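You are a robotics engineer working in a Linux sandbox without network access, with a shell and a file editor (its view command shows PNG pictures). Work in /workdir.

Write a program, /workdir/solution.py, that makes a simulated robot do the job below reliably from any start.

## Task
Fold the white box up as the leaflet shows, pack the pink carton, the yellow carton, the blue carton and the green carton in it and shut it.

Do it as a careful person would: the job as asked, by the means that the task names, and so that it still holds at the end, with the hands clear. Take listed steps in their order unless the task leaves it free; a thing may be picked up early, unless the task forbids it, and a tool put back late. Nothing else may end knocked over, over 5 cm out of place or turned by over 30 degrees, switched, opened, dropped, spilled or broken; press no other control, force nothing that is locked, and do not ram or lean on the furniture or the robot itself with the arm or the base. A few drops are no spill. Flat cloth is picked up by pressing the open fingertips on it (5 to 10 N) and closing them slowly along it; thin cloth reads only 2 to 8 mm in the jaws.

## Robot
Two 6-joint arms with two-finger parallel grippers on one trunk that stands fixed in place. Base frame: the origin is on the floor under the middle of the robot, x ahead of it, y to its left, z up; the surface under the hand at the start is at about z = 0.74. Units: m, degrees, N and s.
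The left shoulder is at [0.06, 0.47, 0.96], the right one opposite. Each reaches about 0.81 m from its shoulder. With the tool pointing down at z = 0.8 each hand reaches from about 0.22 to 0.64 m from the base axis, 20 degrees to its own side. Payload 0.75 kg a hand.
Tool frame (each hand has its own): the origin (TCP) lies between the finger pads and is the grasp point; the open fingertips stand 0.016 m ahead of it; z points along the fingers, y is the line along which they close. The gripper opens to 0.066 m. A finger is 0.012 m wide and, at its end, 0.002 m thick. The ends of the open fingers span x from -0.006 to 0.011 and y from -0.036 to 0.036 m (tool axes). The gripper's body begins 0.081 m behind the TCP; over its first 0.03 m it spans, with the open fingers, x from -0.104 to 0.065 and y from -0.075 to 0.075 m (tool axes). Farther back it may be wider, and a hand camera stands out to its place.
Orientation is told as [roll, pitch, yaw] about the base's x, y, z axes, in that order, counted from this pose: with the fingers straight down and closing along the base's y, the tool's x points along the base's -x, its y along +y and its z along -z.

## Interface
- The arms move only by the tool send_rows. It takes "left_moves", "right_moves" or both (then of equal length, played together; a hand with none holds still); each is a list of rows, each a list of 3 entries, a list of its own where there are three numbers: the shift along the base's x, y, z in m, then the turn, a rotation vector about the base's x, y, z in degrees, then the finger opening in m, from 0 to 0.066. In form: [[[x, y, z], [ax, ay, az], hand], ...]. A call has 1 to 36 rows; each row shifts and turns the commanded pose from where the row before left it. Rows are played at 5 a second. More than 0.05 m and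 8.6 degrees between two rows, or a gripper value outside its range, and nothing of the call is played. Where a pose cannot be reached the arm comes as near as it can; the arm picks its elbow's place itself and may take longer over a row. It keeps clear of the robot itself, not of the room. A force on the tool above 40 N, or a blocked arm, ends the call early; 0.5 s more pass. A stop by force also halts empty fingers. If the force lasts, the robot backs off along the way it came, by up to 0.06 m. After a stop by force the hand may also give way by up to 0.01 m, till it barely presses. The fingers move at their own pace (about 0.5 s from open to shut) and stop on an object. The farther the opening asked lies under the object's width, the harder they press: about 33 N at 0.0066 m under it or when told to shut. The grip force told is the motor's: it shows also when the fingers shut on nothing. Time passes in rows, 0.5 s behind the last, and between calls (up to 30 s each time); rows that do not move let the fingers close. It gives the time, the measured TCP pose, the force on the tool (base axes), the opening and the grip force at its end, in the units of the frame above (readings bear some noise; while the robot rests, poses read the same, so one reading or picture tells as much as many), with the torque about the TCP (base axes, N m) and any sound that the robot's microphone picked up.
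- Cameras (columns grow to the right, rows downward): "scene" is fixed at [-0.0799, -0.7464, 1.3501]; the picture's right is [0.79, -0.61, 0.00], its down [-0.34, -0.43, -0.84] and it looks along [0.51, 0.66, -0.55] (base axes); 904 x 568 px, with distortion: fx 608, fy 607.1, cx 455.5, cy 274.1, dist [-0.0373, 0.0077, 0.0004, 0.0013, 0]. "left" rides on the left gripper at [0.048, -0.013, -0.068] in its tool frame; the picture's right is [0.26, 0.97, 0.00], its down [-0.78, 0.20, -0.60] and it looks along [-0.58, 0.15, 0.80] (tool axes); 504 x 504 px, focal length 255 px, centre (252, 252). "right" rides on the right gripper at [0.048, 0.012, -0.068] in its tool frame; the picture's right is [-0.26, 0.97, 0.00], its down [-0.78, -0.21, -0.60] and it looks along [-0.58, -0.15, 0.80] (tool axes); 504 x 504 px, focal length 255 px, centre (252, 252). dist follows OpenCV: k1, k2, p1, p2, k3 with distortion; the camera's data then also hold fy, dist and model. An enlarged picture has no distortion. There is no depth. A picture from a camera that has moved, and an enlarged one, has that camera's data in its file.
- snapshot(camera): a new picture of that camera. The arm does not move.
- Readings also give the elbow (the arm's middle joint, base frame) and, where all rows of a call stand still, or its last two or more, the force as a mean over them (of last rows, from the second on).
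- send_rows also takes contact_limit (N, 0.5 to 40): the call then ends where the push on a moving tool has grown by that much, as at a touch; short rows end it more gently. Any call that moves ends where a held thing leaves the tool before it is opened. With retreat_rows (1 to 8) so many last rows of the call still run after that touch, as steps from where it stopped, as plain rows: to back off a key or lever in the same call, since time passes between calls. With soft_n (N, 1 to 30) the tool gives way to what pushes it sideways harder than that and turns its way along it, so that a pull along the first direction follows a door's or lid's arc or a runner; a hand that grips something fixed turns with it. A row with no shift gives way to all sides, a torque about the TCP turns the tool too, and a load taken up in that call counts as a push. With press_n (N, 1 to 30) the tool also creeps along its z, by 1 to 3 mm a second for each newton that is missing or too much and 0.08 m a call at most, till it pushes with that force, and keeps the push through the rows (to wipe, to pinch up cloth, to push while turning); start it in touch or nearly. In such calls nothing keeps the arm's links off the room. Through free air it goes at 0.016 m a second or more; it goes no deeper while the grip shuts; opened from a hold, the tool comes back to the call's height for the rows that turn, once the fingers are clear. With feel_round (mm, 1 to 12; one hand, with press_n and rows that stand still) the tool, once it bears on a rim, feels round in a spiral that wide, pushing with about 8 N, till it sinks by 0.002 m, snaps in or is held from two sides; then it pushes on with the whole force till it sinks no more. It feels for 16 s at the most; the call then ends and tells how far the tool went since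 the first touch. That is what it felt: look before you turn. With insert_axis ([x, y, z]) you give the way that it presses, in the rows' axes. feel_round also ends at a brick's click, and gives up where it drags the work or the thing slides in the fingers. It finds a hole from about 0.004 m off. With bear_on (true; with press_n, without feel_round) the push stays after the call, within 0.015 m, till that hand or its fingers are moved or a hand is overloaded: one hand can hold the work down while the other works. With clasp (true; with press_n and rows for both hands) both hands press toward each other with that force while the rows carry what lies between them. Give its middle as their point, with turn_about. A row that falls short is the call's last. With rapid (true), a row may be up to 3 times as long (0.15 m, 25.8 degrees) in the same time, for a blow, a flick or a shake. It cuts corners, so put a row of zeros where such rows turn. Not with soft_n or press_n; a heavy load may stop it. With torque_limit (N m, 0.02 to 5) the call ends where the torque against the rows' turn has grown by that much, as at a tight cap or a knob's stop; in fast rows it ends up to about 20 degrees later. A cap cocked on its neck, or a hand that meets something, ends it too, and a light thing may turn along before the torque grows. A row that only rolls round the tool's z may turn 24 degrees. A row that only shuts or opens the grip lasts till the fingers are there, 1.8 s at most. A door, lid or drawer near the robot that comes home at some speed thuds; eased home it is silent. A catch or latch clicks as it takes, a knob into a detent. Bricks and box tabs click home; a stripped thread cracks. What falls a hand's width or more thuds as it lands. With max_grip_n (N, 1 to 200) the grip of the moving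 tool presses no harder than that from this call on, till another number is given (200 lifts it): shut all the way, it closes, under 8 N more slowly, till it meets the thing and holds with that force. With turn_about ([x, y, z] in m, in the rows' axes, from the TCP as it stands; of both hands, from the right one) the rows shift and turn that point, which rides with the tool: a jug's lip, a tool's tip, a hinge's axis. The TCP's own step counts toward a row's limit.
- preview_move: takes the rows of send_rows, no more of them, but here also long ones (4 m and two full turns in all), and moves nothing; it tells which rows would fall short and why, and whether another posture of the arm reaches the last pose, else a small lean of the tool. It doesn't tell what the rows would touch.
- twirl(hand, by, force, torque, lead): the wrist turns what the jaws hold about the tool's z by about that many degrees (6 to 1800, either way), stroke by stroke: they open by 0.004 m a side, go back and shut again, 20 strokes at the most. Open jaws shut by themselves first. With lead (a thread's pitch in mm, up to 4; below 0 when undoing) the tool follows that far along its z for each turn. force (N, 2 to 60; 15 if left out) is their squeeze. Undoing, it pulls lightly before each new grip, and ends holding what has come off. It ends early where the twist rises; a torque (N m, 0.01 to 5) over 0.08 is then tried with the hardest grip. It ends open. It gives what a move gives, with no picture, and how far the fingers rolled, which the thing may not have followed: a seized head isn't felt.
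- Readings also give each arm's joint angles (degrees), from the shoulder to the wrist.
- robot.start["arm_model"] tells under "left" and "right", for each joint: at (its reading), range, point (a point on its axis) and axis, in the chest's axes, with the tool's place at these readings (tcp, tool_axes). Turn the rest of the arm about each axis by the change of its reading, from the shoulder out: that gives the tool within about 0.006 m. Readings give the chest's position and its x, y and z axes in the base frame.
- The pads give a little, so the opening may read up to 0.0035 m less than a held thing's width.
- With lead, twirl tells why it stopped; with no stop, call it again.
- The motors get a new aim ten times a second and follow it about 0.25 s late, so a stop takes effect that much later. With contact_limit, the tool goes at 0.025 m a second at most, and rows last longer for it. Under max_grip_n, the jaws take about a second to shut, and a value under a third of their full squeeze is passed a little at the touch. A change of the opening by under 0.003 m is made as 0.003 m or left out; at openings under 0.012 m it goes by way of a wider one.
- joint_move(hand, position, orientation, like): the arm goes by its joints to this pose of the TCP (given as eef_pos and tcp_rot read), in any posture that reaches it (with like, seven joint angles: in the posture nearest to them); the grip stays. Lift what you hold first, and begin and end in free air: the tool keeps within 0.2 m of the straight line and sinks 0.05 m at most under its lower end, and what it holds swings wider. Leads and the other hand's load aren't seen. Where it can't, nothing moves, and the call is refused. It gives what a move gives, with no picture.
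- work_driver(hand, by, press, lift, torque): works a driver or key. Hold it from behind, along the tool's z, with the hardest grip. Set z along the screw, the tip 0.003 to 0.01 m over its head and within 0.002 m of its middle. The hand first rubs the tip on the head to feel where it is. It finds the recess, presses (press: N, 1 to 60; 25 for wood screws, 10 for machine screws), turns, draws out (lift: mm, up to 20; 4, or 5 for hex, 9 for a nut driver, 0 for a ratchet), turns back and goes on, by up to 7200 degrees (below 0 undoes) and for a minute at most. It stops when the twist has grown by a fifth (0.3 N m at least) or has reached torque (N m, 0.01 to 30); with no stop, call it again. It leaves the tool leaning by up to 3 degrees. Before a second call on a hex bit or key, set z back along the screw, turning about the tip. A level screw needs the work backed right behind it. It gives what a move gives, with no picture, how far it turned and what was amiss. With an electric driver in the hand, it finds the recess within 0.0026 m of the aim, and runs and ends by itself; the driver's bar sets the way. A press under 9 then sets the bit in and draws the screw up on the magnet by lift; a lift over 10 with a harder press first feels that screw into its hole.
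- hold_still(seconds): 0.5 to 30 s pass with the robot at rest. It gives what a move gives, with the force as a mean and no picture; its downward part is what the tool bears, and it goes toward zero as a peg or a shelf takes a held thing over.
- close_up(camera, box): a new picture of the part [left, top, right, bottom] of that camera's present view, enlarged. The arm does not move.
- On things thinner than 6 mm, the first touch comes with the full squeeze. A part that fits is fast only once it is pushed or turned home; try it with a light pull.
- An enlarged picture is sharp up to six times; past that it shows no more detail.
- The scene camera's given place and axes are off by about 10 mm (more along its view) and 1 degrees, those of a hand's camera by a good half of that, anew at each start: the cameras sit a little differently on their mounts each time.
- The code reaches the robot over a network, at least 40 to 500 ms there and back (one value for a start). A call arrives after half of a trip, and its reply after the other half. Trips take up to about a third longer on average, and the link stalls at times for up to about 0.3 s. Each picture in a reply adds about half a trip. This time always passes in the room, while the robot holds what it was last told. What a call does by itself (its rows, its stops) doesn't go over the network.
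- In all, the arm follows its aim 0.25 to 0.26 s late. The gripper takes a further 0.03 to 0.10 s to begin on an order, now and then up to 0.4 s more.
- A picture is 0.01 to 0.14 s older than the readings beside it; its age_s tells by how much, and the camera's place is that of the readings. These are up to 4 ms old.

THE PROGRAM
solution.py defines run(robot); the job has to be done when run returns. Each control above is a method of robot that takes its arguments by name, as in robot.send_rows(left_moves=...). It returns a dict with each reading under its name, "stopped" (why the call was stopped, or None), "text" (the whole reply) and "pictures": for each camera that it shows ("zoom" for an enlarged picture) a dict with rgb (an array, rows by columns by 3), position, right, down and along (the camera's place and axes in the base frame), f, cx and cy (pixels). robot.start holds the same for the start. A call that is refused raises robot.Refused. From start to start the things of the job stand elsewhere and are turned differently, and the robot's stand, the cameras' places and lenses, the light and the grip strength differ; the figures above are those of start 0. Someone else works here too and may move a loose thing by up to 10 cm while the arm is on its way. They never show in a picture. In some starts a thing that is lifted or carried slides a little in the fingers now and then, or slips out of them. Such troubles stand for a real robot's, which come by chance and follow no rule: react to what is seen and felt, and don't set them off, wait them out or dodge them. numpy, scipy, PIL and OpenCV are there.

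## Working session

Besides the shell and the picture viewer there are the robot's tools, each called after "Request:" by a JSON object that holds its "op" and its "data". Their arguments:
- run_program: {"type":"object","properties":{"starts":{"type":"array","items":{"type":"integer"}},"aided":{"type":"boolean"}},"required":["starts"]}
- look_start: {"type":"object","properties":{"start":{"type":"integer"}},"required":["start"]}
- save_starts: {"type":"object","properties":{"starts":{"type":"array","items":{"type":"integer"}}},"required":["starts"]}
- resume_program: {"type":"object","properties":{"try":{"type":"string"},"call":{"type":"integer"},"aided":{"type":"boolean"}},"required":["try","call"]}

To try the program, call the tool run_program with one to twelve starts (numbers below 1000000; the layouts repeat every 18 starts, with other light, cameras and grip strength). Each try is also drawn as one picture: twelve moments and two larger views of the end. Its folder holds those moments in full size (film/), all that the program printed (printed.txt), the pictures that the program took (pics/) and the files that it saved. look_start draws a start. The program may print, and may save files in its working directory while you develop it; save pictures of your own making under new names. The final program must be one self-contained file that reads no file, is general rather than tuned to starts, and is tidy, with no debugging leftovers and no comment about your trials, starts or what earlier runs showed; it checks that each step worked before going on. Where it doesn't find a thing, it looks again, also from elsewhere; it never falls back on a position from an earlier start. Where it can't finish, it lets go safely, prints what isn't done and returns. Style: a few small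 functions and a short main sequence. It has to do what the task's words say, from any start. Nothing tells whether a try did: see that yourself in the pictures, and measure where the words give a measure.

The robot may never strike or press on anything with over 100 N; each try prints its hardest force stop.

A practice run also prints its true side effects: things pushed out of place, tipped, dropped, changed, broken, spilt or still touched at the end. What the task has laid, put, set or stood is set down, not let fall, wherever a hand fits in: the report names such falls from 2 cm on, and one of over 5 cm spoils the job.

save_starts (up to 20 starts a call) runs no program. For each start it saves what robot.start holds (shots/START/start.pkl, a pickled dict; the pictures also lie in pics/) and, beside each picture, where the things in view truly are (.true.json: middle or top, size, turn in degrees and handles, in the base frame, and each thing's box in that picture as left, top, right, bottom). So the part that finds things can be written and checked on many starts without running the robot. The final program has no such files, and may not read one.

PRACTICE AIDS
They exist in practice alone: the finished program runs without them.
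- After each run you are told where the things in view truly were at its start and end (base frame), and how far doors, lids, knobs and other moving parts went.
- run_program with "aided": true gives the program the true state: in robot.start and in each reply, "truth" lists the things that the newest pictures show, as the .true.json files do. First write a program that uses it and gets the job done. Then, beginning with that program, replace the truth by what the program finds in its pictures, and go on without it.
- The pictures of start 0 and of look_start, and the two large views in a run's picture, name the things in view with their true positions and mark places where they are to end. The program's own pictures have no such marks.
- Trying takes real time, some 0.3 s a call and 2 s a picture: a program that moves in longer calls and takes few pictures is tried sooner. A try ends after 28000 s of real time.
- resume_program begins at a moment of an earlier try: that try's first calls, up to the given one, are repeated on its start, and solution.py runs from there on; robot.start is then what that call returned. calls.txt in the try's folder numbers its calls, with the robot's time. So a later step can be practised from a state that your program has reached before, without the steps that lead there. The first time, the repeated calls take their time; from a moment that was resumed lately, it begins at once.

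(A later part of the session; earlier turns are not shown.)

```bash
cd /workdir && cat src/a_base.py
```

```text
"""Fold the white mailer box, pack the four cartons in it and shut it.

Lengths are in mm, angles in degrees, forces in N. The box's own axes: x to its right side,
y to its back wall, z up. A hand's pose is that of the point midway between its fingertips.
"""
from collections import namedtuple

import cv2
import numpy as np
from scipy.ndimage import map_coordinates
from scipy.optimize import least_squares
from scipy.spatial.transform import Rotation

X, Y, Z = np.eye(3)


class Failed(Exception):
    """A step that could not be done."""


# ---------------------------------------------------------------- geometry

def sin(a):
    return np.sin(np.radians(a))


def cos(a):
    return np.cos(np.radians(a))


def atan2(y, x):
    return np.degrees(np.arctan2(y, x))


def wrap(a):
    return (a + 180) % 360 - 180


def unit(v):
    return np.asarray(v, float) / np.linalg.norm(v)


def turn(vector):
    """Rotation matrix of a rotation vector."""
    return cv2.Rodrigues(np.radians(np.asarray(vector, float)))[0]


def turn_vector(R):
    return Rotation.from_matrix(R).as_rotvec(degrees=True)


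def pointing_down(across):
    """Axes of a hand that points down and closes along this level direction."""
    return np.column_stack([np.cross(across, -Z), across, -Z])


# ---------------------------------------------------------------- the arms

SHOULDER = {'left': np.array([60., 470, 960]), 'right': np.array([60., -470, 960])}
UPPER_ARM, FOREARM, WRIST, CRANK = 305.9, 300.0, 200.0, 11.31
WRIST_TO_TOOL = np.array([[0., 0, 1], [0, 1, 0], [-1, 0, 0]])
TIPS = np.array([3.6, 0, 16])
STIFFNESS = np.array([86, 530, 455, 100, 400, 100])  # N m per radian
OPEN = 66

# press: force that the hand is to exert; finger: which fingertip exerts it (-1 or 1, 0 for both);
# squeeze: how much narrower than the gap the fingers are told to be.
Pose = namedtuple('Pose', 'p R gap press finger squeeze', defaults=(np.zeros(3), 0, 0))


def forearm_axes(q):
    return turn(Z * q[0]) @ turn(Y * (q[1] + q[2] - 90))


def forward(hand, q):
    F = forearm_axes(q)
    R = F @ turn(X * q[3]) @ turn(Y * q[4]) @ turn(X * q[5]) @ WRIST_TO_TOOL
    elbow = SHOULDER[hand] + turn(Z * q[0]) @ turn(Y * (q[1] + CRANK)) @ Z * UPPER_ARM
    return elbow + F[:, 0] * FOREARM + R @ (Z * WRIST + TIPS), R


def wrist_from_shoulder(hand, p, R):
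    return p - R @ (Z * WRIST + TIPS) - SHOULDER[hand]


def inverse(hand, p, R, near=None):
    """Joint angles for a pose: those nearest to `near`, else those with the plain wrist."""
    w = wrist_from_shoulder(hand, p, R)
    d = np.linalg.norm(w)
    up, down = (np.degrees(np.arccos(min(1, (a * a + d * d - b * b) / (2 * a * d))))
                for a, b in ((UPPER_ARM, FOREARM), (FOREARM, UPPER_ARM)))
    q = np.zeros(6)
    q[:3] = atan2(w[1], w[0]), 90 - atan2(w[2], np.hypot(*w[:2])) - up - CRANK, up + down + CRANK
    W = forearm_axes(q).T @ R @ WRIST_TO_TOOL.T
    q[3:] = atan2(W[1, 0], -W[2, 0]), atan2(np.hypot(*W[1:, 0]), W[0, 0]), atan2(W[0, 1], W[0, 2])
    if near is None:
        return q
    flipped = q * [1, 1, 1, 1, -1, 1] + [0, 0, 0, 180, 0, 180]
    return min((near + wrap(c - near) for c in (q, flipped)), key=lambda c: abs(c - near).sum())


def can_take(hand, p, R, near=None):
    """Whether the arm reaches a pose, with its wrist bent and no joint at its end."""
    q = inverse(hand, p, R, near)
    return (np.linalg.norm(wrist_from_shoulder(hand, p, R)) < 592 and q[1] < 68 and q[2] < 174
            and 9 < q[4] < 122 and max(abs(q[3]), abs(q[5])) < 168)


def joint_play(q):
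    """How far the joints sag under the arm's weight, and how far they trail for their friction."""
    hand = (turn(Y * (q[1] + q[2] - 90)) @ turn(X * q[3]) @ turn(Y * q[4]))[0, 0]
    elbow = 0.0152 * FOREARM * sin(q[1] + q[2]) + 0.745 * hand
    shoulder = elbow + 0.0309 * UPPER_ARM * sin(q[1] + CRANK)
    return (np.array([0, 0.11 * shoulder, 0.15 * elbow, 0, 0, 0]),
            np.array([0.19, 0.43 + 0.028 * abs(shoulder), 0.47, 0.2, 0.18, 0.2]))


def joint_give(hand, q, pose):
    """How far the joints' aims must lie beyond the joints for the hand to press as the pose asks."""
    def finger(angles):
        p, R = forward(hand, angles)
        return p + R[:, 1] * pose.finger * pose.gap / 2
    levers = np.array([finger(q + e * 0.1) - finger(q) for e in np.eye(6)]) / np.radians(0.1) / 1000
    return np.degrees(levers @ pose.press / STIFFNESS)


class Arm:
    """One arm: its readings, and the rows that bring it to a pose in spite of its soft joints."""

    def __init__(self, hand, reply):
        self.hand = hand
        self.offset = np.zeros(6)
        self.read(reply)
        self.restart(min(OPEN, round(self.opening)))
        self.aim = self.tool(self.q - joint_play(self.q)[0])

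    def tool(self, q):
        p, R = forward(self.hand, q)
        return p - R @ TIPS, R

    def read(self, reply):
        R = Rotation.from_euler('xyz', reply[self.hand + '_tcp_rot'], degrees=True).as_matrix() * [-1, 1, -1]
        p = np.array(reply[self.hand + '_eef_pos']) * 1000 + R @ TIPS
        m = -1 if self.hand == 'left' else 1
        self.q = inverse(self.hand, p, R, np.delete(reply[self.hand + '_joint angles'], 2) * [m, 1, 1, m, 1, m])
        self.opening = reply[self.hand + '_finger_gap'] * 1000
        self.grip = reply[self.hand + '_finger_force']
        self.force = np.array(reply[self.hand + '_force'])

    def restart(self, gap):
        """Go on from where the arm is, as the robot does after a stop."""
        self.want, self.driven, self.trail = self.q.copy(), self.q.copy(), np.zeros(6)
        self.aim = self.tool(self.q)
        self.last = Pose(*self.pose(), gap)

    def trim(self):
        """In free air: put the aim right by part of what the hand is off its goal."""
        (p, R), (p0, R0) = self.tool(self.q), self.tool(self.want)
        self.aim = self.aim[0] + 0.6 * (p - p0), turn(0.6 * turn_vector(R @ R0.T)) @ self.aim[1]

    def pose(self):
        return forward(self.hand, self.q + self.offset)

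    def goal(self):
        p, R = forward(self.hand, self.want + self.offset)
        return self.last._replace(p=p, R=R)

    def steps(self, poses, shift, angle):
        """The path through these poses, in steps of one row."""
        a, out = self.goal(), []
        for b in poses:
            w = turn_vector(b.R @ a.R.T)
            n = int(max(np.linalg.norm(b.p - a.p) / shift, np.linalg.norm(w) / angle) + 0.999) or 1
            out += [Pose(a.p + (b.p - a.p) * k, turn(w * k) @ a.R, a.gap + (b.gap - a.gap) * k,
                         a.press + (b.press - a.press) * k, b.finger or a.finger, b.squeeze)
                    for k in np.arange(1, n + 1) / n]
            a = b
        return out

    def row(self, pose):
        self.want = inverse(self.hand, pose.p, pose.R, self.want + self.offset) - self.offset
        self.trail = np.clip(self.trail + (self.want - self.driven) / 0.05, -1, 1)
        self.driven, self.last = self.want, pose
        give, (sag, play) = joint_give(self.hand, self.want, pose), joint_play(self.want)
        q = self.want + give - sag + np.clip(self.trail + give / 0.06, -1, 1) * play
        before, self.aim = self.aim, self.tool(q)
        return ((self.aim[0] - before[0]) / 1000, turn_vector(self.aim[1] @ before[1].T),
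                float(np.clip(pose.gap - pose.squeeze, 0, OPEN)) / 1000)


# ---------------------------------------------------------------- the box as a model

CARD, HALF_CARD = 3, 1.5
SLOT_X, SLOT_Y = (35, 71), (-76.5, -72.5)
Panel = namedtuple('Panel', 'parent crease outward outline')


def make_panels():
    """The panels of the flat blank, parents first."""
    def both(*half):
        return np.array([*half, *((-x, y) for x, y in half[::-1])], float)

    panels = {
        'base': Panel(None, (0, 0), (0, 1), both((96.5, -81.5), (96.5, 81.5))),
        'front wall': Panel('base', (0, -81.5), (0, -1), both((97.3, -135.5), (97.3, -81.5))),
        'wall top': Panel('front wall', (0, -135), (0, -1), both((93, -141.5), (93, -135))),
        'inner wall': Panel('wall top', (0, -141.5), (0, -1), both((90, -193.5), (93, -141.5))),
        'back wall': Panel('base', (0, 81.5), (0, 1), both((97, 81.5), (97, 135))),
        'lid': Panel('back wall', (0, 135), (0, 1), both((92.2, 135), (92.2, 287.2))),
        'lid flap': Panel('lid', (0, 287.2), (0, 1), both((86.7, 287.2), (75.3, 331.5)))}
    right = {
        'side': ('base', (96.5, 0), (1, 0), [(96.5, -78.5), (149.5, -78.5), (149.5, 78.5), (96.5, 78.5)]),
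        'front ear': ('side', (123, -78.5), (0, -1),
                      [(99.5, -138.5), (138, -138.5), (148, -117), (148, -78.5), (99.5, -78.5)]),
        'back ear': ('side', (123, 78.5), (0, 1),
                     [(99.5, 78.5), (148, 78.5), (148, 117), (138, 138.5), (99.5, 138.5)]),
        'lid wing': ('lid', (92.2, 210), (1, 0),
                     [(92.2, 139.3), (107.6, 146), (119.8, 159), (129.2, 174.3), (136.7, 190), (136.7, 264),
                      (92.2, 280.3)])}
    for side, k in (('left ', -1), ('right ', 1)):
        for name, (parent, crease, outward, outline) in right.items():
            panels[side + name] = Panel(side + parent if parent == 'side' else parent, (k * crease[0], crease[1]),
                                        (k * outward[0], outward[1]), (np.array(outline) * [k, 1])[::k])
    return panels


PANELS = make_panels()
NAMES = list(PANELS)


def carried_by(creases):
    """The numbers of the panels that turn with any of these creases."""
    def carried(name):
        return name is not None and (name in creases or carried(PANELS[name].parent))
    return [i for i, name in enumerate(NAMES) if carried(name)]


def bounds(outline):
    """The planes round a panel, its two faces first: their outward normals and their distances."""
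    sides = np.roll(outline, -1, 0) - outline
    normals = sides[:, ::-1] * [1, -1] / np.linalg.norm(sides, axis=1)[:, None]
    return np.vstack([Z, -Z, np.insert(normals, 2, 0, 1)]), np.r_[HALF_CARD, HALF_CARD, (outline * normals).sum(1)]


BOUNDS = [bounds(panel.outline) for panel in PANELS.values()]


def on_blank(xy):
    return any((normals[2:, :2] @ xy < distances[2:]).all() for normals, distances in BOUNDS)


def make_rims():
    """Points along the rims of all panels' faces: their panel, their place in the blank, and the rim's direction."""
    rows = [[0, k * x, y, HALF_CARD, 1, 0, 0] for k in (1, -1) for x in range(38, 70, 5) for y in SLOT_Y]
    for i, (name, panel) in enumerate(PANELS.items()):
        for a, b in zip(panel.outline, np.roll(panel.outline, -1, 0)):
            count = int(np.linalg.norm(b - a) / 5)
            for p in a + (b - a) * (np.arange(count)[:, None] + 0.5) / max(count, 1):
                if not (name == 'inner wall' and p[1] < -193 and SLOT_X[0] - 2 < abs(p[0]) < SLOT_X[1] + 2):
                    rows += [[i, *p, z, *unit(b - a), 0] for z in (HALF_CARD, -HALF_CARD)]
    rows = np.array(rows)
    return rows[:, 0].astype(int), rows[:, 1:4], rows[:, 4:]


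RIM_PANEL, RIM_POINT, RIM_ALONG = make_rims()
# For each plane round each panel, whether it is white: faces and folds are, cut edges are brown.
WHITE = [np.array([True, True, *(on_blank((a + b) / 2 + n[:2]) for a, b, n in
                                 zip(panel.outline, np.roll(panel.outline, -1, 0), normals[2:]))])
         for panel, (normals, _) in zip(PANELS.values(), BOUNDS)]


def place_panels(centre, yaw, angles):
    """For each panel, the turn and shift that take its middle plane from the flat blank to its place."""
    Rs, shifts = [turn(Z * yaw)], [centre + Z * HALF_CARD]
    for name, angle in zip(NAMES[1:], angles):
        panel = PANELS[name]
        parent, crease = NAMES.index(panel.parent), np.array([*panel.crease, 0])
        bend = turn(np.array([panel.outward[1], -panel.outward[0], 0]) * angle)
        shifts.append(shifts[parent] + Rs[parent] @ (crease - bend @ crease))
        Rs.append(Rs[parent] @ bend)
    return np.array(Rs), np.array(shifts)


def rim_points(Rs, shifts, k):
    return np.einsum('nij,nj->ni', Rs[RIM_PANEL[k]], RIM_POINT[k]) + shifts[RIM_PANEL[k]]


def cast_rays(Rs, shifts, eye, points):
    """For the rays from the eye through these points: 1 where they meet white card, and how far before the point."""
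    nearest, white = np.full(len(points), np.inf), np.zeros(len(points), int)
    for i, (normals, distances) in enumerate(BOUNDS):
        start, rays = (eye - shifts[i]) @ Rs[i], (points - eye) @ Rs[i]
        slope = normals @ rays.T + 1e-12
        t = (distances - normals @ start)[:, None] / slope
        entering = np.where(slope < 0, t, 0)
        enter = entering.max(0)
        k = np.flatnonzero((enter > 0) & (enter < np.minimum(nearest, np.where(slope > 0, t, np.inf).min(0))))
        nearest[k], white[k] = enter[k], WHITE[i][entering[:, k].argmax(0)]
        if i == 0:
            x, y, _ = (start + rays[k] * enter[k, None]).T
            white[k[(SLOT_X[0] < abs(x)) & (abs(x) < SLOT_X[1]) & (SLOT_Y[0] < y) & (y < SLOT_Y[1])]] = 0
    return white, (1 - nearest) * np.linalg.norm(points - eye, axis=1)


# ---------------------------------------------------------------- pictures

Camera = namedtuple('Camera', 'R eye f centre')
TIP_CORNERS = np.array([[5.2, -33, 0], [-5.1, -33, 0], [-5.1, 33, 0], [5.2, 33, 0]])
# Flank, end and flank of each open finger, as the right hand's camera sees them from its nominal place.
TIP_OUTLINES = np.array([[[114.5, 250.6], [161.9, 223.1], [173.6, 244.3], [162.7, 303.2]],
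                         [[374.1, 263.1], [343.2, 205.6], [341.7, 179.0], [405.9, 184.9]]])


def pixels(camera, points):
    d = (points - camera.eye) @ camera.R
    return camera.centre + camera.f * d[..., :2] / np.maximum(d[..., 2:], 1)


def brightness(picture):
    """Log brightness, in which an edge is as high in shadow as in light, and brown is dark."""
    return cv2.GaussianBlur(np.log(picture['rgb'] @ np.float32([0.05, 0.25, 0.7]) + 25), (0, 0), 0.8)


def sample(image, uv):
    return map_coordinates(image, [uv[..., 1], uv[..., 0]], order=1, mode='nearest')


def find_steps(image, uv, normals, reach):
    """How far along each normal the best step from bright to dark lies, and its height."""
    s = np.arange(-reach - 1, reach + 1.1, 0.5)
    values = sample(image, uv[:, None] + normals[:, None] * s[:, None])
    drop, s = values[:, :-4] - values[:, 4:], s[2:-2]
    k = np.clip((drop * np.exp(-0.5 * (s / reach) ** 2)).argmax(1), 1, len(s) - 2)
    a, b, c = (drop[np.arange(len(k)), k + j] for j in (-1, 0, 1))
    return s[k] + np.clip(0.25 * (a - c) / np.minimum(a - 2 * b + c, -1e-6), -0.5, 0.5), b


def fit_fingertip(image, outline):
    def points():
        t = np.diff(outline, axis=0)
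        normals = t[:, ::-1] * [-1, 1] / np.linalg.norm(t, axis=1)[:, None]
        along = outline[:3, None] + t[:, None] * np.linspace(0.13, 0.87, 15)[:, None]
        return along.reshape(-1, 2), np.repeat(normals, 15, 0)

    uv, normals = points()
    shifts = np.mgrid[-60:61:2, -60:61:2].reshape(2, -1).T
    soft = cv2.GaussianBlur(image, (0, 0), 1.5)
    outer, inner, deep = (sample(soft, uv + normals * k + shifts[:, None]) for k in (-4, 4, 6))
    outline = outline + shifts[(np.clip(outer - inner, -0.3, 0.3) - 0.3 * deep).mean(1).argmax()]
    for reach in (6, 4, 3):
        uv, normals = points()
        found = (uv + normals * find_steps(image, uv, normals, reach)[0][:, None]).reshape(3, -1, 2)
        lines = [cv2.fitLine(np.float32(q), cv2.DIST_HUBER, 0, 0.01, 0.01).astype(float).reshape(2, 2) for q in found]
        corners = [a[1] + a[0] * np.linalg.lstsq(np.column_stack([a[0], -b[0]]), b[1] - a[1], rcond=None)[0][0]
                   for a, b in zip(lines, lines[1:])]
        ends = [a[1] + a[0] * ((p - a[1]) @ a[0]) for a, p in zip(lines[::2], outline[::3])]
        outline = np.array([ends[0], *corners, ends[1]])
    return outline


Mount = namedtuple('Mount', 'camera clear misfit')


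def find_mount(arm, picture):
    """Where the camera sits on the hand, from the open fingertips, and which pixels they leave clear."""
    p, R = forward(arm.hand, arm.q)
    axes = np.column_stack([picture['right'], picture['down'], picture['along']])
    camera = Camera(R.T @ axes, (np.array(picture['position']) * 1000 - p) @ R, picture['f'],
                    np.array([picture['cx'], picture['cy']]) - 0.5)
    image, k = brightness(picture), 1 if arm.hand == 'right' else -1
    outlines = np.array([fit_fingertip(image[:, ::k].copy(), outline) for outline in TIP_OUTLINES])
    if k < 0:
        outlines[..., 0] = image.shape[1] - 1 - outlines[..., 0]
    seen = outlines[:, 1:3].reshape(4, 2)
    fit = least_squares(lambda eye: (pixels(camera._replace(eye=eye), TIP_CORNERS * [1, k, 1]) - seen).ravel(),
                        camera.eye)
    clear = np.ones(image.shape, np.uint8)
    for a, b, c, d in outlines:
        cv2.fillPoly(clear, [np.int32([b + 12 * (a - b), b, c, c + 12 * (d - c)])], 0)
    return Mount(camera._replace(eye=fit.x), cv2.erode(clear, np.ones((13, 13), np.uint8)) > 0, abs(fit.fun).max())


# ---------------------------------------------------------------- where everything is

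# The estimate: per arm six joint offsets and the camera's tilt on its mount; the box's place and yaw;
# the creases' angles; and the small error that each picture's pose has of its own.
ARM_PART = {'right': slice(0, 9), 'left': slice(9, 18)}
CENTRE, YAW, ANGLES, JITTER = slice(18, 21), 21, slice(22, 36), slice(36, 42)
ARM_SPREAD, JITTER_SPREAD = [1.2, 0.7, 0.7, 2, 1.5, 2, 0.6, 0.6, 0.6], [0.3, 0.3, 0.3, 0.15, 0.15, 0.15]


def angle_index(name):
    return ANGLES.start + NAMES.index(name) - 1


class View:
    """One picture of a hand's camera, and how well an estimate agrees with it."""

    def __init__(self, arm, picture, mount):
        self.hand, self.q, self.mount = arm.hand, arm.q.copy(), mount
        self.rgb, self.image = picture['rgb'], brightness(picture)
        self.brown = cv2.GaussianBlur(np.log(self.rgb + np.float32(20)) @ np.float32([1, 0, -1]), (0, 0), 1)

    def camera(self, x):
        part, jitter = x[ARM_PART[self.hand]], x[JITTER]
        p, R = forward(self.hand, self.q + part[:6])
        R = turn(jitter[3:]) @ R @ turn(part[6:])
        return self.mount.camera._replace(R=R @ self.mount.camera.R, eye=p + jitter[:3] + R @ self.mount.camera.eye)

    def shows(self, uv):
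        cells = np.int32(np.clip(uv, 0, np.array(self.image.shape[::-1]) - 1))
        return self.mount.clear[cells[..., 1], cells[..., 0]] & (cells > 3).all(-1) & (cells < len(self.image) - 4).all(-1)

    def edges(self, x, unsure=()):
        """The rims at which white ends: their numbers, points, ways from white to dark, and ways along them."""
        camera, (Rs, shifts) = self.camera(x), place_panels(x[CENTRE], x[YAW], x[ANGLES])
        points = rim_points(Rs, shifts, slice(None))
        along = np.einsum('nij,nj->ni', Rs[RIM_PANEL], RIM_ALONG)
        k = np.flatnonzero(((points - camera.eye) @ camera.R[:, 2] > 20) & ~np.isin(RIM_PANEL, carried_by(unsure)))
        k = k[(abs(pixels(camera, points[k]) - camera.centre) < len(self.image) * 0.6).all(1)]
        across = np.cross(along, points - camera.eye)
        across *= (np.linalg.norm(points - camera.eye, axis=1) / camera.f / np.linalg.norm(across, axis=1))[:, None]
        for width in (0.1, 1.6):
            (a, hidden), (b, covered) = (cast_rays(Rs, shifts, camera.eye, points[k] + across[k] * w)
                                         for w in (-width, width))
            across[k] *= (a - b)[:, None]
            k = k[a > b] if width > 1 else k[(a != b) & (np.maximum(hidden, covered) < 3)]
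        return k, points[k], across[k], along[k]

    def project(self, camera, points, out, along):
        """Pixels, normals in the picture, and weights (0 where an edge can't be seen)."""
        uv = pixels(camera, points)
        t = pixels(camera, points + along) - uv
        length = np.linalg.norm(t, axis=-1) + 1e-9
        normals = t[..., ::-1] * [1, -1] / length[..., None]
        width = ((pixels(camera, points + out) - uv) * normals).sum(-1)
        usable = self.shows(uv) & ((points - camera.eye) @ camera.R[:, 2] > 20)
        return uv, normals * np.sign(width)[..., None], usable * np.minimum(length, 1)

    def support(self, soft, blur, *edges):
        uv, normals, weight = self.project(*edges)
        drop = sample(soft, uv - normals * blur) - sample(soft, uv + normals * blur)
        return (weight * (np.clip(drop, -0.05, 0.3) - 0.08)).sum(-1)

    def strip_support(self, x):
        """How much browner than their surroundings the cut edges are that face the camera."""
        camera, (Rs, shifts) = self.camera(x), place_panels(x[CENTRE], x[YAW], x[ANGLES])
        k = np.flatnonzero(RIM_POINT[:, 2] < 0)
        normals = Rs[RIM_PANEL[k]][:, :, 2]
        points = rim_points(Rs, shifts, k) + normals * HALF_CARD
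        white, before = cast_rays(Rs, shifts, camera.eye, points)
        uv, across, weight = self.project(camera, points, normals, np.einsum('nij,nj->ni', Rs[RIM_PANEL[k]], RIM_ALONG[k]))
        width = abs(((pixels(camera, points + normals * CARD) - uv) * across).sum(1))
        beside = np.maximum(*(sample(self.brown, uv + across * (width[:, None] / 2 + 3) * side) for side in (1, -1)))
        return (weight * (np.clip(sample(self.brown, uv) - beside, 0, 0.15) - 0.02))[
            (white == 0) & (abs(before) < 1) & (width > 1.2)].sum()

    def search_place(self, x, shift, angle, unsure=()):
        """The estimate with the box shifted and turned, by up to so much, to where the picture shows it."""
        camera, (_, points, out, along) = self.camera(x), self.edges(x, unsure)
        step = max(4, shift / 15)
        blur = np.clip(0.6 * step * camera.f / (camera.eye[2] - x[CENTRE][2]), 2, 6)
        soft, every = cv2.GaussianBlur(self.image, (0, 0), blur * 0.7), 2 + int(shift > 60)
        grid = np.arange(-shift, shift + 0.1, step)
        shifts = np.array([(a, b, 0) for a in grid for b in grid])
        best = (-np.inf,)
        for yaw in np.arange(-angle, angle + 0.1, step * 0.4):
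            R = turn(Z * yaw).T
            moved = (points[::every] - x[CENTRE]) @ R + x[CENTRE] + shifts[:, None]
            score = self.support(soft, blur, camera, moved, out[::every] @ R, along[::every] @ R)
            score -= (shifts ** 2).sum(1) / shift ** 2 * 0.3
            best = max(best, (score.max(), yaw, score.argmax()))
        x = x.copy()
        x[CENTRE] += shifts[best[2]]
        x[YAW] += best[1]
        return x

    def search_angle(self, x, name, low, high):
        """The estimate with one crease at the angle that the picture shows."""
        camera, soft, trials = self.camera(x), cv2.GaussianBlur(self.image, (0, 0), 1.2), []
        for angle in np.arange(low, high + 0.1, 1.5):
            trial = x.copy()
            trial[angle_index(name)] = angle
            score = self.support(soft, 2, camera, *self.edges(trial)[1:]) + 3 * self.strip_support(trial)
            trials.append((score, angle, trial))
        return max(trials, key=lambda t: t[:2])[2]

    def fit(self, mean, covariance, x, unsure=()):
        """Kalman update from the cut edges, begun at x: estimate, covariance, and the edges expected and found."""
        root = np.linalg.cholesky(covariance)
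        z = np.linalg.solve(root, x - mean)
        for reach in (14, 9, 6, 4, 3, 3):
            k, *edges = self.edges(x, unsure)
            uv, normals, weight = self.project(self.camera(x), *edges)
            k, uv, normals, weight = (v[weight > 0] for v in (k, uv, normals, weight))
            gap, height = find_steps(self.image, uv, normals, reach)
            weight = weight * np.clip((height - 0.05) / 0.15, 0, 1) * self.shows(uv + normals * gap[:, None])
            J = np.zeros((len(k), len(x)))
            for i, nudged in enumerate(x + np.eye(len(x)) * 0.01):
                points = rim_points(*place_panels(nudged[CENTRE], nudged[YAW], nudged[ANGLES]), k)
                J[:, i] = ((pixels(self.camera(nudged), points) - uv) * normals).sum(1) / 0.01
            J, step = J @ root, np.zeros(len(x))
            for scale in reach / np.array([1, 2, 4, 5]):
                w = weight / (1 + ((gap - J @ step) / scale) ** 2) ** 2 / max(2, reach / 1.5) ** 2
                information = J.T @ (J * w[:, None]) + np.eye(len(x))
                step = np.linalg.solve(information, J.T @ (w * gap) - z)
            z = z + step
            x = mean + root @ z
        found = (abs(gap - J @ step) < 1.5) & (height > 0.08)
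        return x, root @ np.linalg.inv(information) @ root.T, k, k[found]
```

```bash
cd /workdir && cat src/b_cell.py src/c_fold.py src/d_walls.py
```

```text
class Cell:
    """The robot's two arms and what it knows of the box."""

    def __init__(self, robot):
        self.robot = robot
        self.reply = robot.hold_still(seconds=0.5)
        self.left, self.right = self.arms = [Arm(hand, self.reply) for hand in ('left', 'right')]
        self.mounts = {}
        self.x = np.zeros(JITTER.stop)
        self.x[CENTRE], self.x[YAW] = (370, -190, 740), 180
        self.covariance = np.diag(np.square(ARM_SPREAD * 2 + [1, 1, 2, 1] + [0.2] * 14 + JITTER_SPREAD))

    def at(self, x, y, z=0.0):
        """A point of the box's axes in the robot's."""
        return self.x[CENTRE] + self.way(x, y, z)

    def way(self, x, y, z=0.0):
        return turn(Z * self.x[YAW]) @ np.array([x, y, z], float)

    def angle(self, name):
        return self.x[angle_index(name)]

    def expect(self, name, angle, spread):
        self.forget(angle_index(name), spread)
        self.x[angle_index(name)] = angle

    def forget(self, index, spread):
        for i, s in np.broadcast(np.arange(len(self.x))[index], spread):
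            self.covariance[i], self.covariance[:, i] = 0, 0
            self.covariance[i, i] = s * s

    def play(self, paths, **options):
        """Play one pose a row for each arm that has a path; tells whether all were played."""
        rows = {arm.hand + '_moves': [] for arm in paths}
        for i in range(max(map(len, paths.values()))):
            step = [arm.row(path[min(i, len(path) - 1)]) for arm, path in paths.items()]
            n = 1 + int(max(max(np.linalg.norm(shift) / 0.048, np.linalg.norm(w) / 8.3) for shift, w, _ in step))
            for part, (shift, w, gap) in zip(rows.values(), step):
                part += [[(shift / n).tolist(), (w / n).tolist(), gap]] * n
        for i in range(0, len(part), 36):
            self.note(self.robot.send_rows(**{key: part[i:i + 36] for key, part in rows.items()}, **options))
            if self.reply['stopped'] or 'out of reach' in self.reply['text']:
                for arm in paths:
                    arm.restart(arm.last.gap)
                return False
        return True

    def note(self, reply):
        self.reply = reply
        for arm in self.arms:
            arm.read(reply)

    def move(self, arm, poses, shift=28, angle=5.5, **options):
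        return self.play({arm: arm.steps(poses, shift, angle)}, **options)

    def wait(self, seconds):
        self.note(self.robot.hold_still(seconds=seconds))

    def travel(self, arm, pose, height=75):
        """Up, across by the joints, and down to a pose in free air."""
        start, level = arm.goal()._replace(press=np.zeros(3)), self.x[CENTRE][2] + height
        a, b = (np.array([*p[:2], max(p[2], level)]) for p in (start.p, pose.p))
        q0, q1 = inverse(arm.hand, a, start.R, arm.want), inverse(arm.hand, b, pose.R)
        n = int(abs(q1 - q0).max() / 12) + 1
        across = [Pose(*forward(arm.hand, q0 + (q1 - q0) * k / n), pose.gap) for k in range(1, n + 1)]
        across = [step._replace(p=np.array([*step.p[:2], max(step.p[2], level)])) for step in across]
        if not self.move(arm, [start._replace(p=a), *across, pose], shift=38, angle=7):
            return False
        arm.trim()
        return True

    def view(self, arm):
        picture = self.robot.snapshot(camera=arm.hand)['pictures'][arm.hand]
        known = self.mounts.get(arm.hand)
        if known is None or known.misfit > 1:
            mount = find_mount(arm, picture)
            self.mounts[arm.hand] = mount if known is None or mount.misfit < known.misfit else known
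        return View(arm, picture, self.mounts[arm.hand])

    def look(self, arm, shift=24, angle=8, creases=()):
        """Take a picture and bring the estimate up to date; tells whether the box was found.

        The box may have moved by `shift` and turned by `angle`; creases: (name, lowest, highest angle).
        """
        view = self.view(arm)
        self.x[JITTER] = 0
        self.forget(JITTER, JITTER_SPREAD)
        x, unsure = self.x, [name for name, *_ in creases]
        if shift:
            self.forget([18, 19, YAW], [6, 6, 3])
            x = view.search_place(x, shift, angle, unsure)
        if creases:
            x = view.fit(x, self.covariance, x, unsure)[0]
        for name, low, high in creases:
            self.forget(angle_index(name), 5)
            x = view.search_angle(x, name, low, high)
        x, covariance, expected, found = view.fit(x, self.covariance, x)
        self.seen = view, x, expected, found
        if len(found) < 25 or len(found) < 0.6 * len(expected):
            return False
        self.x, self.covariance = x, covariance
        for each in self.arms:
            each.offset = x[ARM_PART[each.hand]][:6].copy()
        return True

    def inspect(self, arm, point, shift=20, angle=6, creases=()):
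        """Look at this point of the box from above, and if the box isn't found, from higher up and more widely."""
        R = pointing_down(unit(arm.goal().R[:, 1] * [1, 1, 0]))
        for height in (165, 230):
            p = self.at(*point, height) + R[:, 0] * 35
            for _ in range(30):
                if not can_take(arm.hand, p, R):
                    p = p + unit((SHOULDER[arm.hand] + X * 300 - p) * [1, 1, 0]) * 10
            self.travel(arm, Pose(p, R, OPEN))
            if self.look(arm, shift, angle, creases):
                return
            shift, angle = 120, 30
        raise Failed('the box is lost from sight')


# ---------------------------------------------------------------- folding a flap with one hand

INNER, MIDDLE, OUTER = -1, 0, 1
# For each flap: the point of its crease where the hand works, and its length.
FLAPS = {'left side': ((-96.5, 0), 53), 'right side': ((96.5, 0), 53), 'wall top': ((0, -135), 58.5),
         'left lid wing': ((-92.2, 222), 44.5), 'right lid wing': ((92.2, 222), 44.5),
         'lid flap': ((0, 287.2), 44.3)}


class Section:
    """An upright plane through a line on the table, in which a hand works; x runs outward from the line."""

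    def __init__(self, cell, arm, point, outward, side=None):
        self.arm, self.origin, self.out = arm, cell.at(*point), cell.way(*outward)
        self.axis = np.cross(Z, self.out)
        self.side = side or min((1, -1), key=lambda k: abs(
            inverse(arm.hand, self.origin, pointing_down(k * self.out))[5]))

    def pose(self, finger, x, z, lean, gap, press=0.0, pull=0.0, squeeze=0.0):
        """One fingertip at (x, z), the hand leaning outward by `lean`, pressing down with it and pulling inward."""
        R = turn(self.axis * lean) @ pointing_down(self.side * self.out)
        tip = self.origin + self.out * x + Z * z
        return Pose(tip - R[:, 1] * self.side * finger * gap / 2, R, gap, -Z * press - self.out * pull,
                    self.side * finger, squeeze)

    def tip(self, arm, finger):
        p, R = arm.pose()
        p = p + R[:, 1] * self.side * finger * arm.opening / 2 - self.origin
        return np.array([p @ self.out, p[2]])

    def lean(self):
        return turn_vector(self.arm.pose()[1] @ pointing_down(self.side * self.out).T) @ self.axis

    def most_roll(self, pin, wanted):
        """How far the hand can roll inward about its inner fingertip."""
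        for roll in np.arange(0, wanted + 1, 3):
            if not can_take(self.arm.hand, *self.pose(INNER, pin, CARD, -roll, 55)[:2]):
                return roll - 3
        return wanted


def set_after(bend):
    """The angle that a crease keeps after it was bent so far."""
    return max(0, 0.65 * (bend - 11))


def bend_for(angle):
    return angle / 0.65 + 11


def bend_by_finger(tip, lean, length):
    """How far a flap is bent by the outer finger, whose pad is toed in."""
    pad = np.array([sin(lean + 8), cos(lean + 8)])
    points = tip - (0, HALF_CARD) + pad * np.arange(0, 60, 0.25)[:, None]
    points = points[np.linalg.norm(points, axis=1) <= max(length, np.linalg.norm(points[0]))]
    return (atan2(points[:, 1], points[:, 0]) + np.degrees(HALF_CARD / np.linalg.norm(points, axis=1))).max()


def hover(cell, arm, name, pin):
    """Bring the open hand over a flap, its inner fingertip over the place to pin."""
    point, length = FLAPS[name]
    cell.name = name
    section = Section(cell, arm, point, PANELS[name].outward)
    cell.travel(arm, section.pose(INNER, pin, length * sin(min(cell.angle(name), 90)) + 25, 0, OPEN))
    return section


def firmer(arm, press):
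    """The press to ask for next, so that the force reads a safe way under the robot's limit."""
    return np.clip(press + 0.6 * (26 - arm.force[2]), 20, 48)


def let_go(cell, section, name, press, low, high):
    """Roll the hand upright and open it while it still pins the card; then lift it and look at the flap."""
    arm, (point, length) = section.arm, FLAPS[name]
    cell.wait(2)
    lean, pin, gap = section.lean(), section.tip(arm, INNER)[0], arm.opening
    count = int(max((OPEN - gap) / 4, abs(lean) / 5)) + 1
    cell.move(arm, [section.pose(INNER, pin, CARD, lean * (1 - k), gap + (OPEN - gap) * k, press * 0.6)
                    for k in np.arange(count + 1) / count], max_grip_n=200)
    trace(cell, arm, section, 'back', cell.name)
    cell.move(arm, [section.pose(INNER, pin, z, 0, OPEN) for z in (8, length + 35)], shift=20)
    cell.inspect(arm, np.array(point) - 45 * np.array(PANELS[name].outward), creases=[(name, max(low, 0), high)])


def stroke(cell, arm, name, bend):
    """Pin the card with the inner fingertip, and lift or push the flap with the outer, up to this bend.

    A flat flap is pinched by its cut edge and comes up as the hand rolls; a raised one slides along the pad.
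    """
    point, length = FLAPS[name]

    def pin_place():
        angle = cell.angle(name)
        return max(max(length * cos(angle), 0) + HALF_CARD * sin(angle) + 3 + min(angle / 10, 2) - OPEN, -49)

    side = hover(cell, arm, name, pin_place()).side
    cell.forget(angle_index(name), 2)
    cell.look(arm, shift=0)
    section = Section(cell, arm, point, PANELS[name].outward, side)
    angle, pin, press = cell.angle(name), pin_place(), 30
    cell.move(arm, [section.pose(INNER, pin, 8, 2.8, OPEN)], shift=12)
    cell.move(arm, [section.pose(INNER, pin, CARD, 2.8, OPEN, force) for force in (2, press)])
    trace(cell, arm, section, 'press', cell.name)
    pin, before = section.tip(arm, INNER)[0], OPEN + 6
    if angle < 20:
        cell.move(arm, [section.pose(INNER, pin, CARD, 2.8, 63, press, 0, 18)] * 4, max_grip_n=10)
        before = arm.opening + 1
        trace(cell, arm, section, 'close', cell.name)
    roll = section.most_roll(pin, 45 if pin > -40 else 27)
    narrowest = max(0, (HALF_CARD * (1 + cos(bend)) - pin * sin(bend)) / sin(bend - roll))
    for lean in np.minimum(np.arange(1, 13) * 9, roll):
        gap, before = max(arm.opening - np.clip(before - arm.opening, 0, 8), narrowest), arm.opening
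        press = firmer(arm, press)
        cell.move(arm, [section.pose(INNER, pin, CARD, -lean, gap, press, 0, min(8, gap - narrowest + 1))],
                  angle=2 if angle < 20 else 3, max_grip_n=9)
        reached = bend_by_finger(section.tip(arm, OUTER) + (pin - section.tip(arm, INNER)[0], 0), -lean, length)
        if lean in (18, roll): trace(cell, arm, section, 'sw%.0f/%.0f' % (reached, press), cell.name)
        if reached > bend - 2 or (lean == roll and arm.opening > before - 1.5):
            break
    let_go(cell, section, name, press, angle - 8, max(angle, set_after(reached)) + 12)
    return reached


def fold_flap(cell, arm, name, low, high, limit=176):
    """Fold a flap till it stays between these angles."""
    bend = bend_for((low + high) / 2)
    for _ in range(12):
        if cell.angle(name) >= low:
            return
        reached = stroke(cell, arm, name, min(bend, limit))
        if reached > bend - 6:
            bend = max(bend, reached + ((low + high) / 2 - cell.angle(name)) / 0.65)
    raise Failed(f'the {name} does not stay folded')


def drag(cell, arm, centre, yaw, hold=(0, 0)):
    """Slide the blank to another place under the open fingertips."""
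    start, spin = cell.at(*hold, CARD), wrap(yaw - cell.x[YAW])
    end = np.array([*centre, start[2]]) + turn(Z * spin) @ cell.way(*hold)
    R = Section(cell, arm, hold, (1, 0)).pose(MIDDLE, 0, 0, 0, OPEN).R
    cell.travel(arm, Pose(start + Z * 12, R, OPEN))
    cell.move(arm, [Pose(start, R, OPEN, -Z * press) for press in (2, 18)])
    cell.move(arm, [Pose(end, turn(Z * spin) @ R, OPEN, -Z * 18 + unit(end - start) * 4)], shift=8, angle=2.5)
    cell.move(arm, [Pose(end + Z * z, turn(Z * spin) @ R, OPEN) for z in (2, 20)])
    cell.x[CENTRE][:2], cell.x[YAW] = centre, yaw
    cell.inspect(arm, (0, 20), 32, 10)


# ---------------------------------------------------------------- the ears

def ear_grip(cell, name, angle, side, rise=0.0):
    """Place and axes of a hand that holds an ear from above when it is bent by this angle."""
    x, k = cell.x.copy(), NAMES.index(name)
    x[angle_index(name)] = angle
    Rs, shifts = place_panels(x[CENTRE], x[YAW], x[ANGLES])
    sx, sy = np.sign(PANELS[name].crease)
    across, down = Rs[k][:, 2] * side, Rs[k][:, 0] * -sx
    return (Rs[k] @ (sx * (130 + rise), sy * 112.5, 0) + shifts[k],
            np.column_stack([np.cross(across, down), across, down]))


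def fold_ear(cell, arm, name, bend):
    """Take an ear by its top edge and swing it about its crease."""
    start = cell.angle(name)
    side = min((1, -1), key=lambda k: abs(inverse(arm.hand, *ear_grip(cell, name, 65, k))[5]))

    def hold(angle, gap, rise=0.0, squeeze=0.0):
        return Pose(*ear_grip(cell, name, angle, side, rise), gap, squeeze=squeeze)

    cell.travel(arm, hold(start, 24, 40))
    cell.move(arm, [hold(start, 24)], shift=12)
    cell.move(arm, [hold(start, 0)], max_grip_n=10)
    cell.move(arm, [hold(angle, 0) for angle in np.linspace(start, bend, 20)], angle=7)
    etrace(cell, arm, name, hold(bend, 0))
    cell.wait(2)
    cell.move(arm, [hold(angle, 0) for angle in np.linspace(bend, set_after(bend), 9)], angle=7)
    cell.move(arm, [hold(set_after(bend), 16), hold(set_after(bend), 16), hold(set_after(bend), 16, 40)],
              max_grip_n=200)
    cell.expect(name, set_after(bend), 5)
    cell.inspect(arm, np.array(PANELS[name].crease) * 0.4, creases=[(name, start, 110)])


# ---------------------------------------------------------------- the front wall

def on_inner_wall(front, roll, reach):
    """Where, in the section through the front crease, a fingertip touches the inner wall this far from its fold."""
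    ways = np.array([[cos(a), sin(a)] for a in (front, front + 90, front + roll, front + roll - 90)])
    return np.array([0, HALF_CARD]) + np.array([53.5, 6.5, reach, HALF_CARD]) @ ways


def pin_base(cell, arm):
    """Press on the floor of the box with a hand that leans back over the lid."""
    R = turn(cell.way(-25, 0)) @ pointing_down(cell.way(-1, 0))
    cell.travel(arm, Pose(cell.at(0, 25, 15), R, 40), height=95)
    cell.move(arm, [Pose(cell.at(0, 25, CARD + 2), R, 40, -Z * press) for press in (2, 28)])
```

```bash
cd /workdir && cat dev/devtools.py dev/x.py dev/xc.py dev/go.sh dev/b2.py dev/ls.sh dev/last.sh; cat dev/x1.py; ls runs | tail -8
```

```text
# ======== development only
import pickle, builtins
np.set_printoptions(precision=1, suppress=True, linewidth=170)
_log=open('log.txt','w')
def log(*a):
    builtins.print(*a,file=_log); _log.flush()
TRUTH={}
def note(r):
    for t in r.get('truth',[]) or []: TRUTH[t['name'].replace('white box ','')]=t
def short(n): return ''.join(w[0] for w in n.split())
def true_angles(r=None):
    T={t['name'].replace('white box ',''):t for t in (r or {}).get('truth',[]) or []} if r else TRUTH
    return ' '.join('%s=%.1f'%(short(k),t['now']) for k,t in sorted(T.items()) if 'now' in t and abs(t['now'])>0.15)
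def save(c):
    with open('states.pkl','ab') as f: pickle.dump((c.reply['clock'],{k:v for k,v in c.__dict__.items() if k in ('x','covariance','memo')},{h:(tuple(m.camera),np.packbits(m.clear),m.misfit) for h,m in c.mounts.items()},[{k:(tuple(v) if k=='last' else v) for k,v in a.__dict__.items()} for a in c.arms]),f)
_move,_look,_init=Cell.play,Cell.look,Cell.__init__
def _i(c,robot):
    _init(c,robot)
    if 'SAVED' in globals():
        _,d,m,arms=SAVED; c.__dict__.update(d)
        c.mounts={h:Mount(Camera(*v[0]),np.unpackbits(v[1]).reshape(504,504)>0,v[2]) for h,v in m.items()}
        for a,d in zip(c.arms,arms): a.__dict__.update(d); a.last=Pose(*a.last)
def _m(c,paths,**k):
    ok=_move(c,paths,**k); note(c.reply)
    if not ok: log('   STOP t%.0f'%c.reply['clock'],c.reply['stopped'],[v for k,v in c.reply.items() if 'out of reach' in k])
    s=[v for k,v in c.reply.items() if ('sound' in k or 'heard' in k) and v]
    if s: log('   SOUND',s)
    save(c); return ok
NLOOK=[0]
def _l(c,arm,*a,**k):
    before=dict(x=c.x.copy(),cov=c.covariance.copy()); snap=c.robot.snapshot; got={}
    class R:
        def snapshot(s,**k): got.update(snap(**k)); return got
    robot,c.robot=c.robot,R()
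    try: ok=_look(c,arm,*a,**k)
    finally: c.robot=robot
    note(got); view,x,exp,found=c.seen; t=TRUTH.get('white box'); NLOOK[0]+=1
    c.reply['clock']=got.get('clock',c.reply['clock'])
    err='err %s %.0f'%(x[18:20]-np.array(t['centre'][:2])*1e3,wrap(x[YAW]-t['yaw'])) if t and any(u['name']=='white box' for u in got['truth']) else ''
    log('look%d'%NLOOK[0],arm.hand[0],'t%.0f'%c.reply['clock'],'ok' if ok else 'FAIL','%d/%d'%(len(found),len(exp)),x[18:22],err,'|',' '.join('%s=%.0f'%(short(n),v) for n,v in zip(NAMES[1:],x[ANGLES]) if abs(v)>1),'| true',true_angles(got))
    im=view.rgb[...,::-1].copy(); cam=view.camera(x); uv=pixels(cam,rim_points(*place_panels(x[CENTRE],x[YAW],x[ANGLES]),slice(None)))
    for i in exp: cv2.circle(im,tuple(np.int32(uv[i]+.5).tolist()),1,(0,200,0) if i in found else (0,0,255),-1)
    cv2.imwrite('look%02d.jpg'%NLOOK[0],im)
    pickle.dump(dict(before,hand=arm.hand,q=view.q,png=cv2.imencode('.png',view.rgb)[1],mount=(tuple(view.mount.camera),np.packbits(view.mount.clear),view.mount.misfit),a=a,k=k,truth=got.get('truth'),after=x),open('look%02d.pkl'%NLOOK[0],'wb'))
    save(c); return ok
Cell.play,Cell.look,Cell.__init__=_m,_l,_i

def trace(c,a,S,tag,name):
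    if name=='wall top': name='wall top,inner wall'
    p,R=a.pose(); lean=turn_vector(R@pointing_down(S.side*S.out).T); t=TRUTH.get('white box')
    log('%-6s t%.0f'%(tag,c.reply['clock']),'o',S.tip(a,1),'i',S.tip(a,-1),'l %.1f'%(lean@S.axis),'F',np.array([a.force@S.out,a.force@S.axis,a.force[2]]).round().astype(int),'g %.1f/%.0f'%(a.opening,a.grip),*[TRUTH.get(n,{}).get('now') for n in name.split(',')])
def etrace(c,a,name,pose):
    p,R=a.pose(); r=c.robot.snapshot(camera='scene'); note(r)
    log(name,'t%.0f'%c.reply['clock'],'err',p-pose.p,turn_vector(R@pose.R.T),'F',a.force,'g %.1f/%.0f'%(a.opening,a.grip),true_angles(r),TRUTH['white box']['centre'],TRUTH['white box']['yaw'])
def peek(c,a,S,tag,box=None):
    r=c.robot.close_up(camera='scene',box=box) if box else c.robot.snapshot(camera='scene'); note(r); t=TRUTH['white box']
    p,R=a.pose(); lean=turn_vector(R@pointing_down(S.side*S.out).T)
    log('%-6s t%.0f'%(tag,c.reply['clock']),'o',S.tip(a,1),'i',S.tip(a,-1),'l %.0f'%(lean@S.axis),'F',np.array([a.force@S.out,a.force@S.axis,a.force[2]]).round().astype(int),'g %.0f/%.0f'%(a.opening,a.grip),true_angles(r),(np.array(t['centre'])*1e3).round().astype(int),t['yaw'])
def run(robot):
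    c=Cell(robot); a=c.right; l=c.left; B=[250,150,700,430]
    c.expect('inner wall',1,0.5); c.expect('wall top',87,4)
    pin_base(c,a)
    S=Section(c,l,(0,-81.5),(0,-1))
    c.travel(l,S.pose(MIDDLE,56,85,0,OPEN),height=85); c.look(l,12,3)
    S=Section(c,l,(0,-81.5),(0,-1),S.side)
    def held(f,gap): return S.pose(MIDDLE,53.5*cos(f),53.5*sin(f)+45,0,gap)
    c.move(l,[held(0,40)],shift=15); c.move(l,[held(0,0)],max_grip_n=12)
    c.move(l,[held(f,0) for f in (12,24,38)],shift=7); peek(c,l,S,'lift',B)
    c.move(l,[held(f,0) for f in (26,16)],shift=7)
    c.move(l,[held(16,OPEN)]*2+[S.pose(OUTER,68,5,33,OPEN)],shift=15,max_grip_n=200); peek(c,l,S,'open',B)
    def under(f): return S.pose(OUTER,44*cos(f)+1.5*sin(f),44*sin(f)+1.5-1.5*cos(f),33,OPEN)
    c.move(l,[S.pose(OUTER,46,5,33,OPEN)]+[under(f) for f in (20,35,50)],shift=7); peek(c,l,S,'f50',B)
    c.move(l,[under(f) for f in (65,84)],shift=7); peek(c,l,S,'f84',B)
    c.look(l,0,0,[('front wall',70,100),('wall top',75,110)])
    for r,reach,lean in ((95,42,12),(112,37,8),(135,32,5),(160,30,2)):
        x,z=on_inner_wall(85,r,reach)
        c.move(l,[S.pose(INNER,x,z,lean,(1.5+z*.08-x)/cos(lean))],shift=5,angle=3); peek(c,l,S,'r%d'%r,B)
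    c.move(l,[S.pose(MIDDLE,-4,20,0,10),S.pose(MIDDLE,-4,20,0,0)],max_grip_n=200); peek(c,l,S,'sq',B)
    c.wait(1)
    c.move(l,[S.pose(MIDDLE,-4,20,0,30),S.pose(MIDDLE,-4,20,0,30)]); peek(c,l,S,'open',B)
def rep(c,a,S,tag,name):
    p,R=a.pose(); lean=turn_vector(R@pointing_down(S.side*S.out).T); t=TRUTH.get('white box')
    log('%-7s t%.0f'%(tag,c.reply['clock']),'out',S.tip(a,1),'in',S.tip(a,-1),'lean %.1f pitch %.1f yaw %.1f'%(lean@S.axis,lean@S.out,lean[2]),'F',np.array([a.force@S.out,a.force@S.axis,a.force[2]]).round(),'gap %.1f'%a.opening,a.grip,'ang',[TRUTH.get(n,{}).get('now') for n in name.split(',')],t and '%.0f'%((np.array(t['centre'])*1e3-S.origin)@S.out))
def survey(c):
    a=c.right
    c.travel(a,Pose(np.array([370,-140,980.]),turn(X*10)@pointing_down(X),OPEN)); c.look(a,160,180)
    c.travel(a,Pose(c.at(-40,0,90),pointing_down(c.way(-1,0)),OPEN)); c.look(a,0)
    c.travel(a,Pose(c.at(0,200,130),pointing_down(c.way(0,-1)),OPEN)); c.look(a,0)
    c.travel(a,Pose(c.at(0,80,110),pointing_down(c.way(1,0)),OPEN)); c.look(a,0)
    log(c.x[:9],np.sqrt(np.diag(c.covariance))[:22],c.mounts['right'].misfit)
#!/bin/bash
cd /workdir; cat dev/xc.py dev/x.py > dev/xx.py; python3 dev/b2.py dev/xx.py "$@"
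"""b2.py exp.py [run clock] : solution.py = src/*.py + devtools + exp (+ saved state)"""
import sys,pickle,glob
src=''.join(open(f).read() for f in sorted(glob.glob('/workdir/src/*.py')))
if sys.argv[1]!='final':
    src+=open('/workdir/dev/devtools.py').read()
    if len(sys.argv)>2:
        d=glob.glob('/workdir/runs/%03d_*'%int(sys.argv[2].split(':')[0])+(sys.argv[2].split(':')[1] if ':' in sys.argv[2] else ''))[0]; t=float(sys.argv[3]); f=open(d+'/states.pkl','rb'); S=[]
        try:
            while True: S.append(pickle.load(f))
        except EOFError: pass
        st=min(S[::-1],key=lambda x:abs(x[0]-t))
        import zlib,base64
        src+='import zlib,base64\nSAVED=pickle.loads(zlib.decompress(base64.b64decode(%r)))\n'%base64.b64encode(zlib.compress(pickle.dumps(st)))
        calls=[l.split() for l in open(d+'/calls.txt')]
        print(d.split('/')[-1],'clock',st[0],'call',min(calls,key=lambda l:abs(float(l[1])-st[0]))[:4])
    src+=open(sys.argv[1]).read()
compile(src,'solution.py','exec')
open('/workdir/solution.py','w').write(src)
#!/bin/bash
/workdir/dev/last.sh | sed -E "s/ (${1:-zzz})=[-0-9.]*//g" | cut -c1-${2:-170}
#!/bin/bash
cd /workdir; n=$(ls runs | sort | tail -1 | cut -c1-3); for d in runs/${n}_*; do echo $d; cat $d/log.txt $d/printed.txt 2>/dev/null | cut -c1-260; done; date
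def rep(c,a,S,tag,name):
    p,R=a.pose(); lean=turn_vector(R@pointing_down(S.side*S.out).T); t=TRUTH.get('white box')
    log('%-7s t%.0f'%(tag,c.reply['clock']),'out',S.tip(a,1),'in',S.tip(a,-1),'lean %.1f pitch %.1f yaw %.1f'%(lean@S.axis,lean@S.out,lean[2]),'F',np.array([a.force@S.out,a.force@S.axis,a.force[2]]).round(),'gap %.1f'%a.opening,a.grip,'ang',[TRUTH.get(n,{}).get('now') for n in name.split(',')],t and '%.0f'%((np.array(t['centre'])*1e3-S.origin)@S.out))
def survey(c):
    a=c.right
    c.travel(a,Pose(np.array([370,-140,980.]),turn(X*10)@pointing_down(X),OPEN)); c.look(a,160,180)
    c.travel(a,Pose(c.at(-40,0,90),pointing_down(c.way(-1,0)),OPEN)); c.look(a,0)
    c.travel(a,Pose(c.at(0,200,130),pointing_down(c.way(0,-1)),OPEN)); c.look(a,0)
    c.travel(a,Pose(c.at(0,80,110),pointing_down(c.way(1,0)),OPEN)); c.look(a,0)
    log(c.x[:9],np.sqrt(np.diag(c.covariance))[:22],c.mounts['right'].misfit)
def stroke(c,a,name,point,L,squeeze=7,P=15,slow=False):
    th=c.angle(name); S=Section(c,a,point,PANELS[name].outward); e=L*cos(th)
    def go(pts,tag,**k): c.move(a,pts,**k); rep(c,a,S,tag,name)
    c.travel(a,S.pose(OUTER,e+6,L*sin(th)+12,6,OPEN))
    go([S.pose(OUTER,e+6,4,6,OPEN),S.pose(OUTER,e+6,0,6,OPEN,2)],'down',shift=12)
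    go([S.pose(OUTER,e-4-0.12*L*sin(th),0,6,OPEN,2)],'touch',shift=5)
    x=S.tip(a,INNER)[0]; 
    go([S.pose(INNER,x,3,3.5,OPEN,2),S.pose(INNER,x,3,3.5,OPEN,P)],'press')
    go([S.pose(INNER,x,3,3.5,62,P)._replace(gap=56)]*3,'close',max_grip_n=squeeze)
    g=a.opening
    if slow:
        for r in (0,-5,-10,-15,-20,-28,-35): go([S.pose(INNER,x,3,r,g,P)._replace(gap=g-8)],'roll')
    else: go([S.pose(INNER,x,3,r,g,P)._replace(gap=g-8) for r in (3.5,-3,-10,-17,-24,-30,-35,-35,-35,-35,-35,-35)],'roll',angle=8,shift=45)
    g=a.opening
    go([S.pose(INNER,x,3,-33,g,0),S.pose(INNER,x,8,-20,min(66,g+6)),S.pose(INNER,x,25+L*sin(th),0,OPEN)],'off')
    c.look(a,creases=[(name,0,100)])
def run(robot):
    c=Cell(robot); survey(c); a=c.right
    for i in range(3): stroke(c,a,'left side',(-96.5,45),53,slow=i==0)
    for i in range(3): stroke(c,a,'right side',(96.5,45),53)
034_start15
035_start15
036_start15
037_start15
038_start15
039_start15
040_start15
041_start15
```

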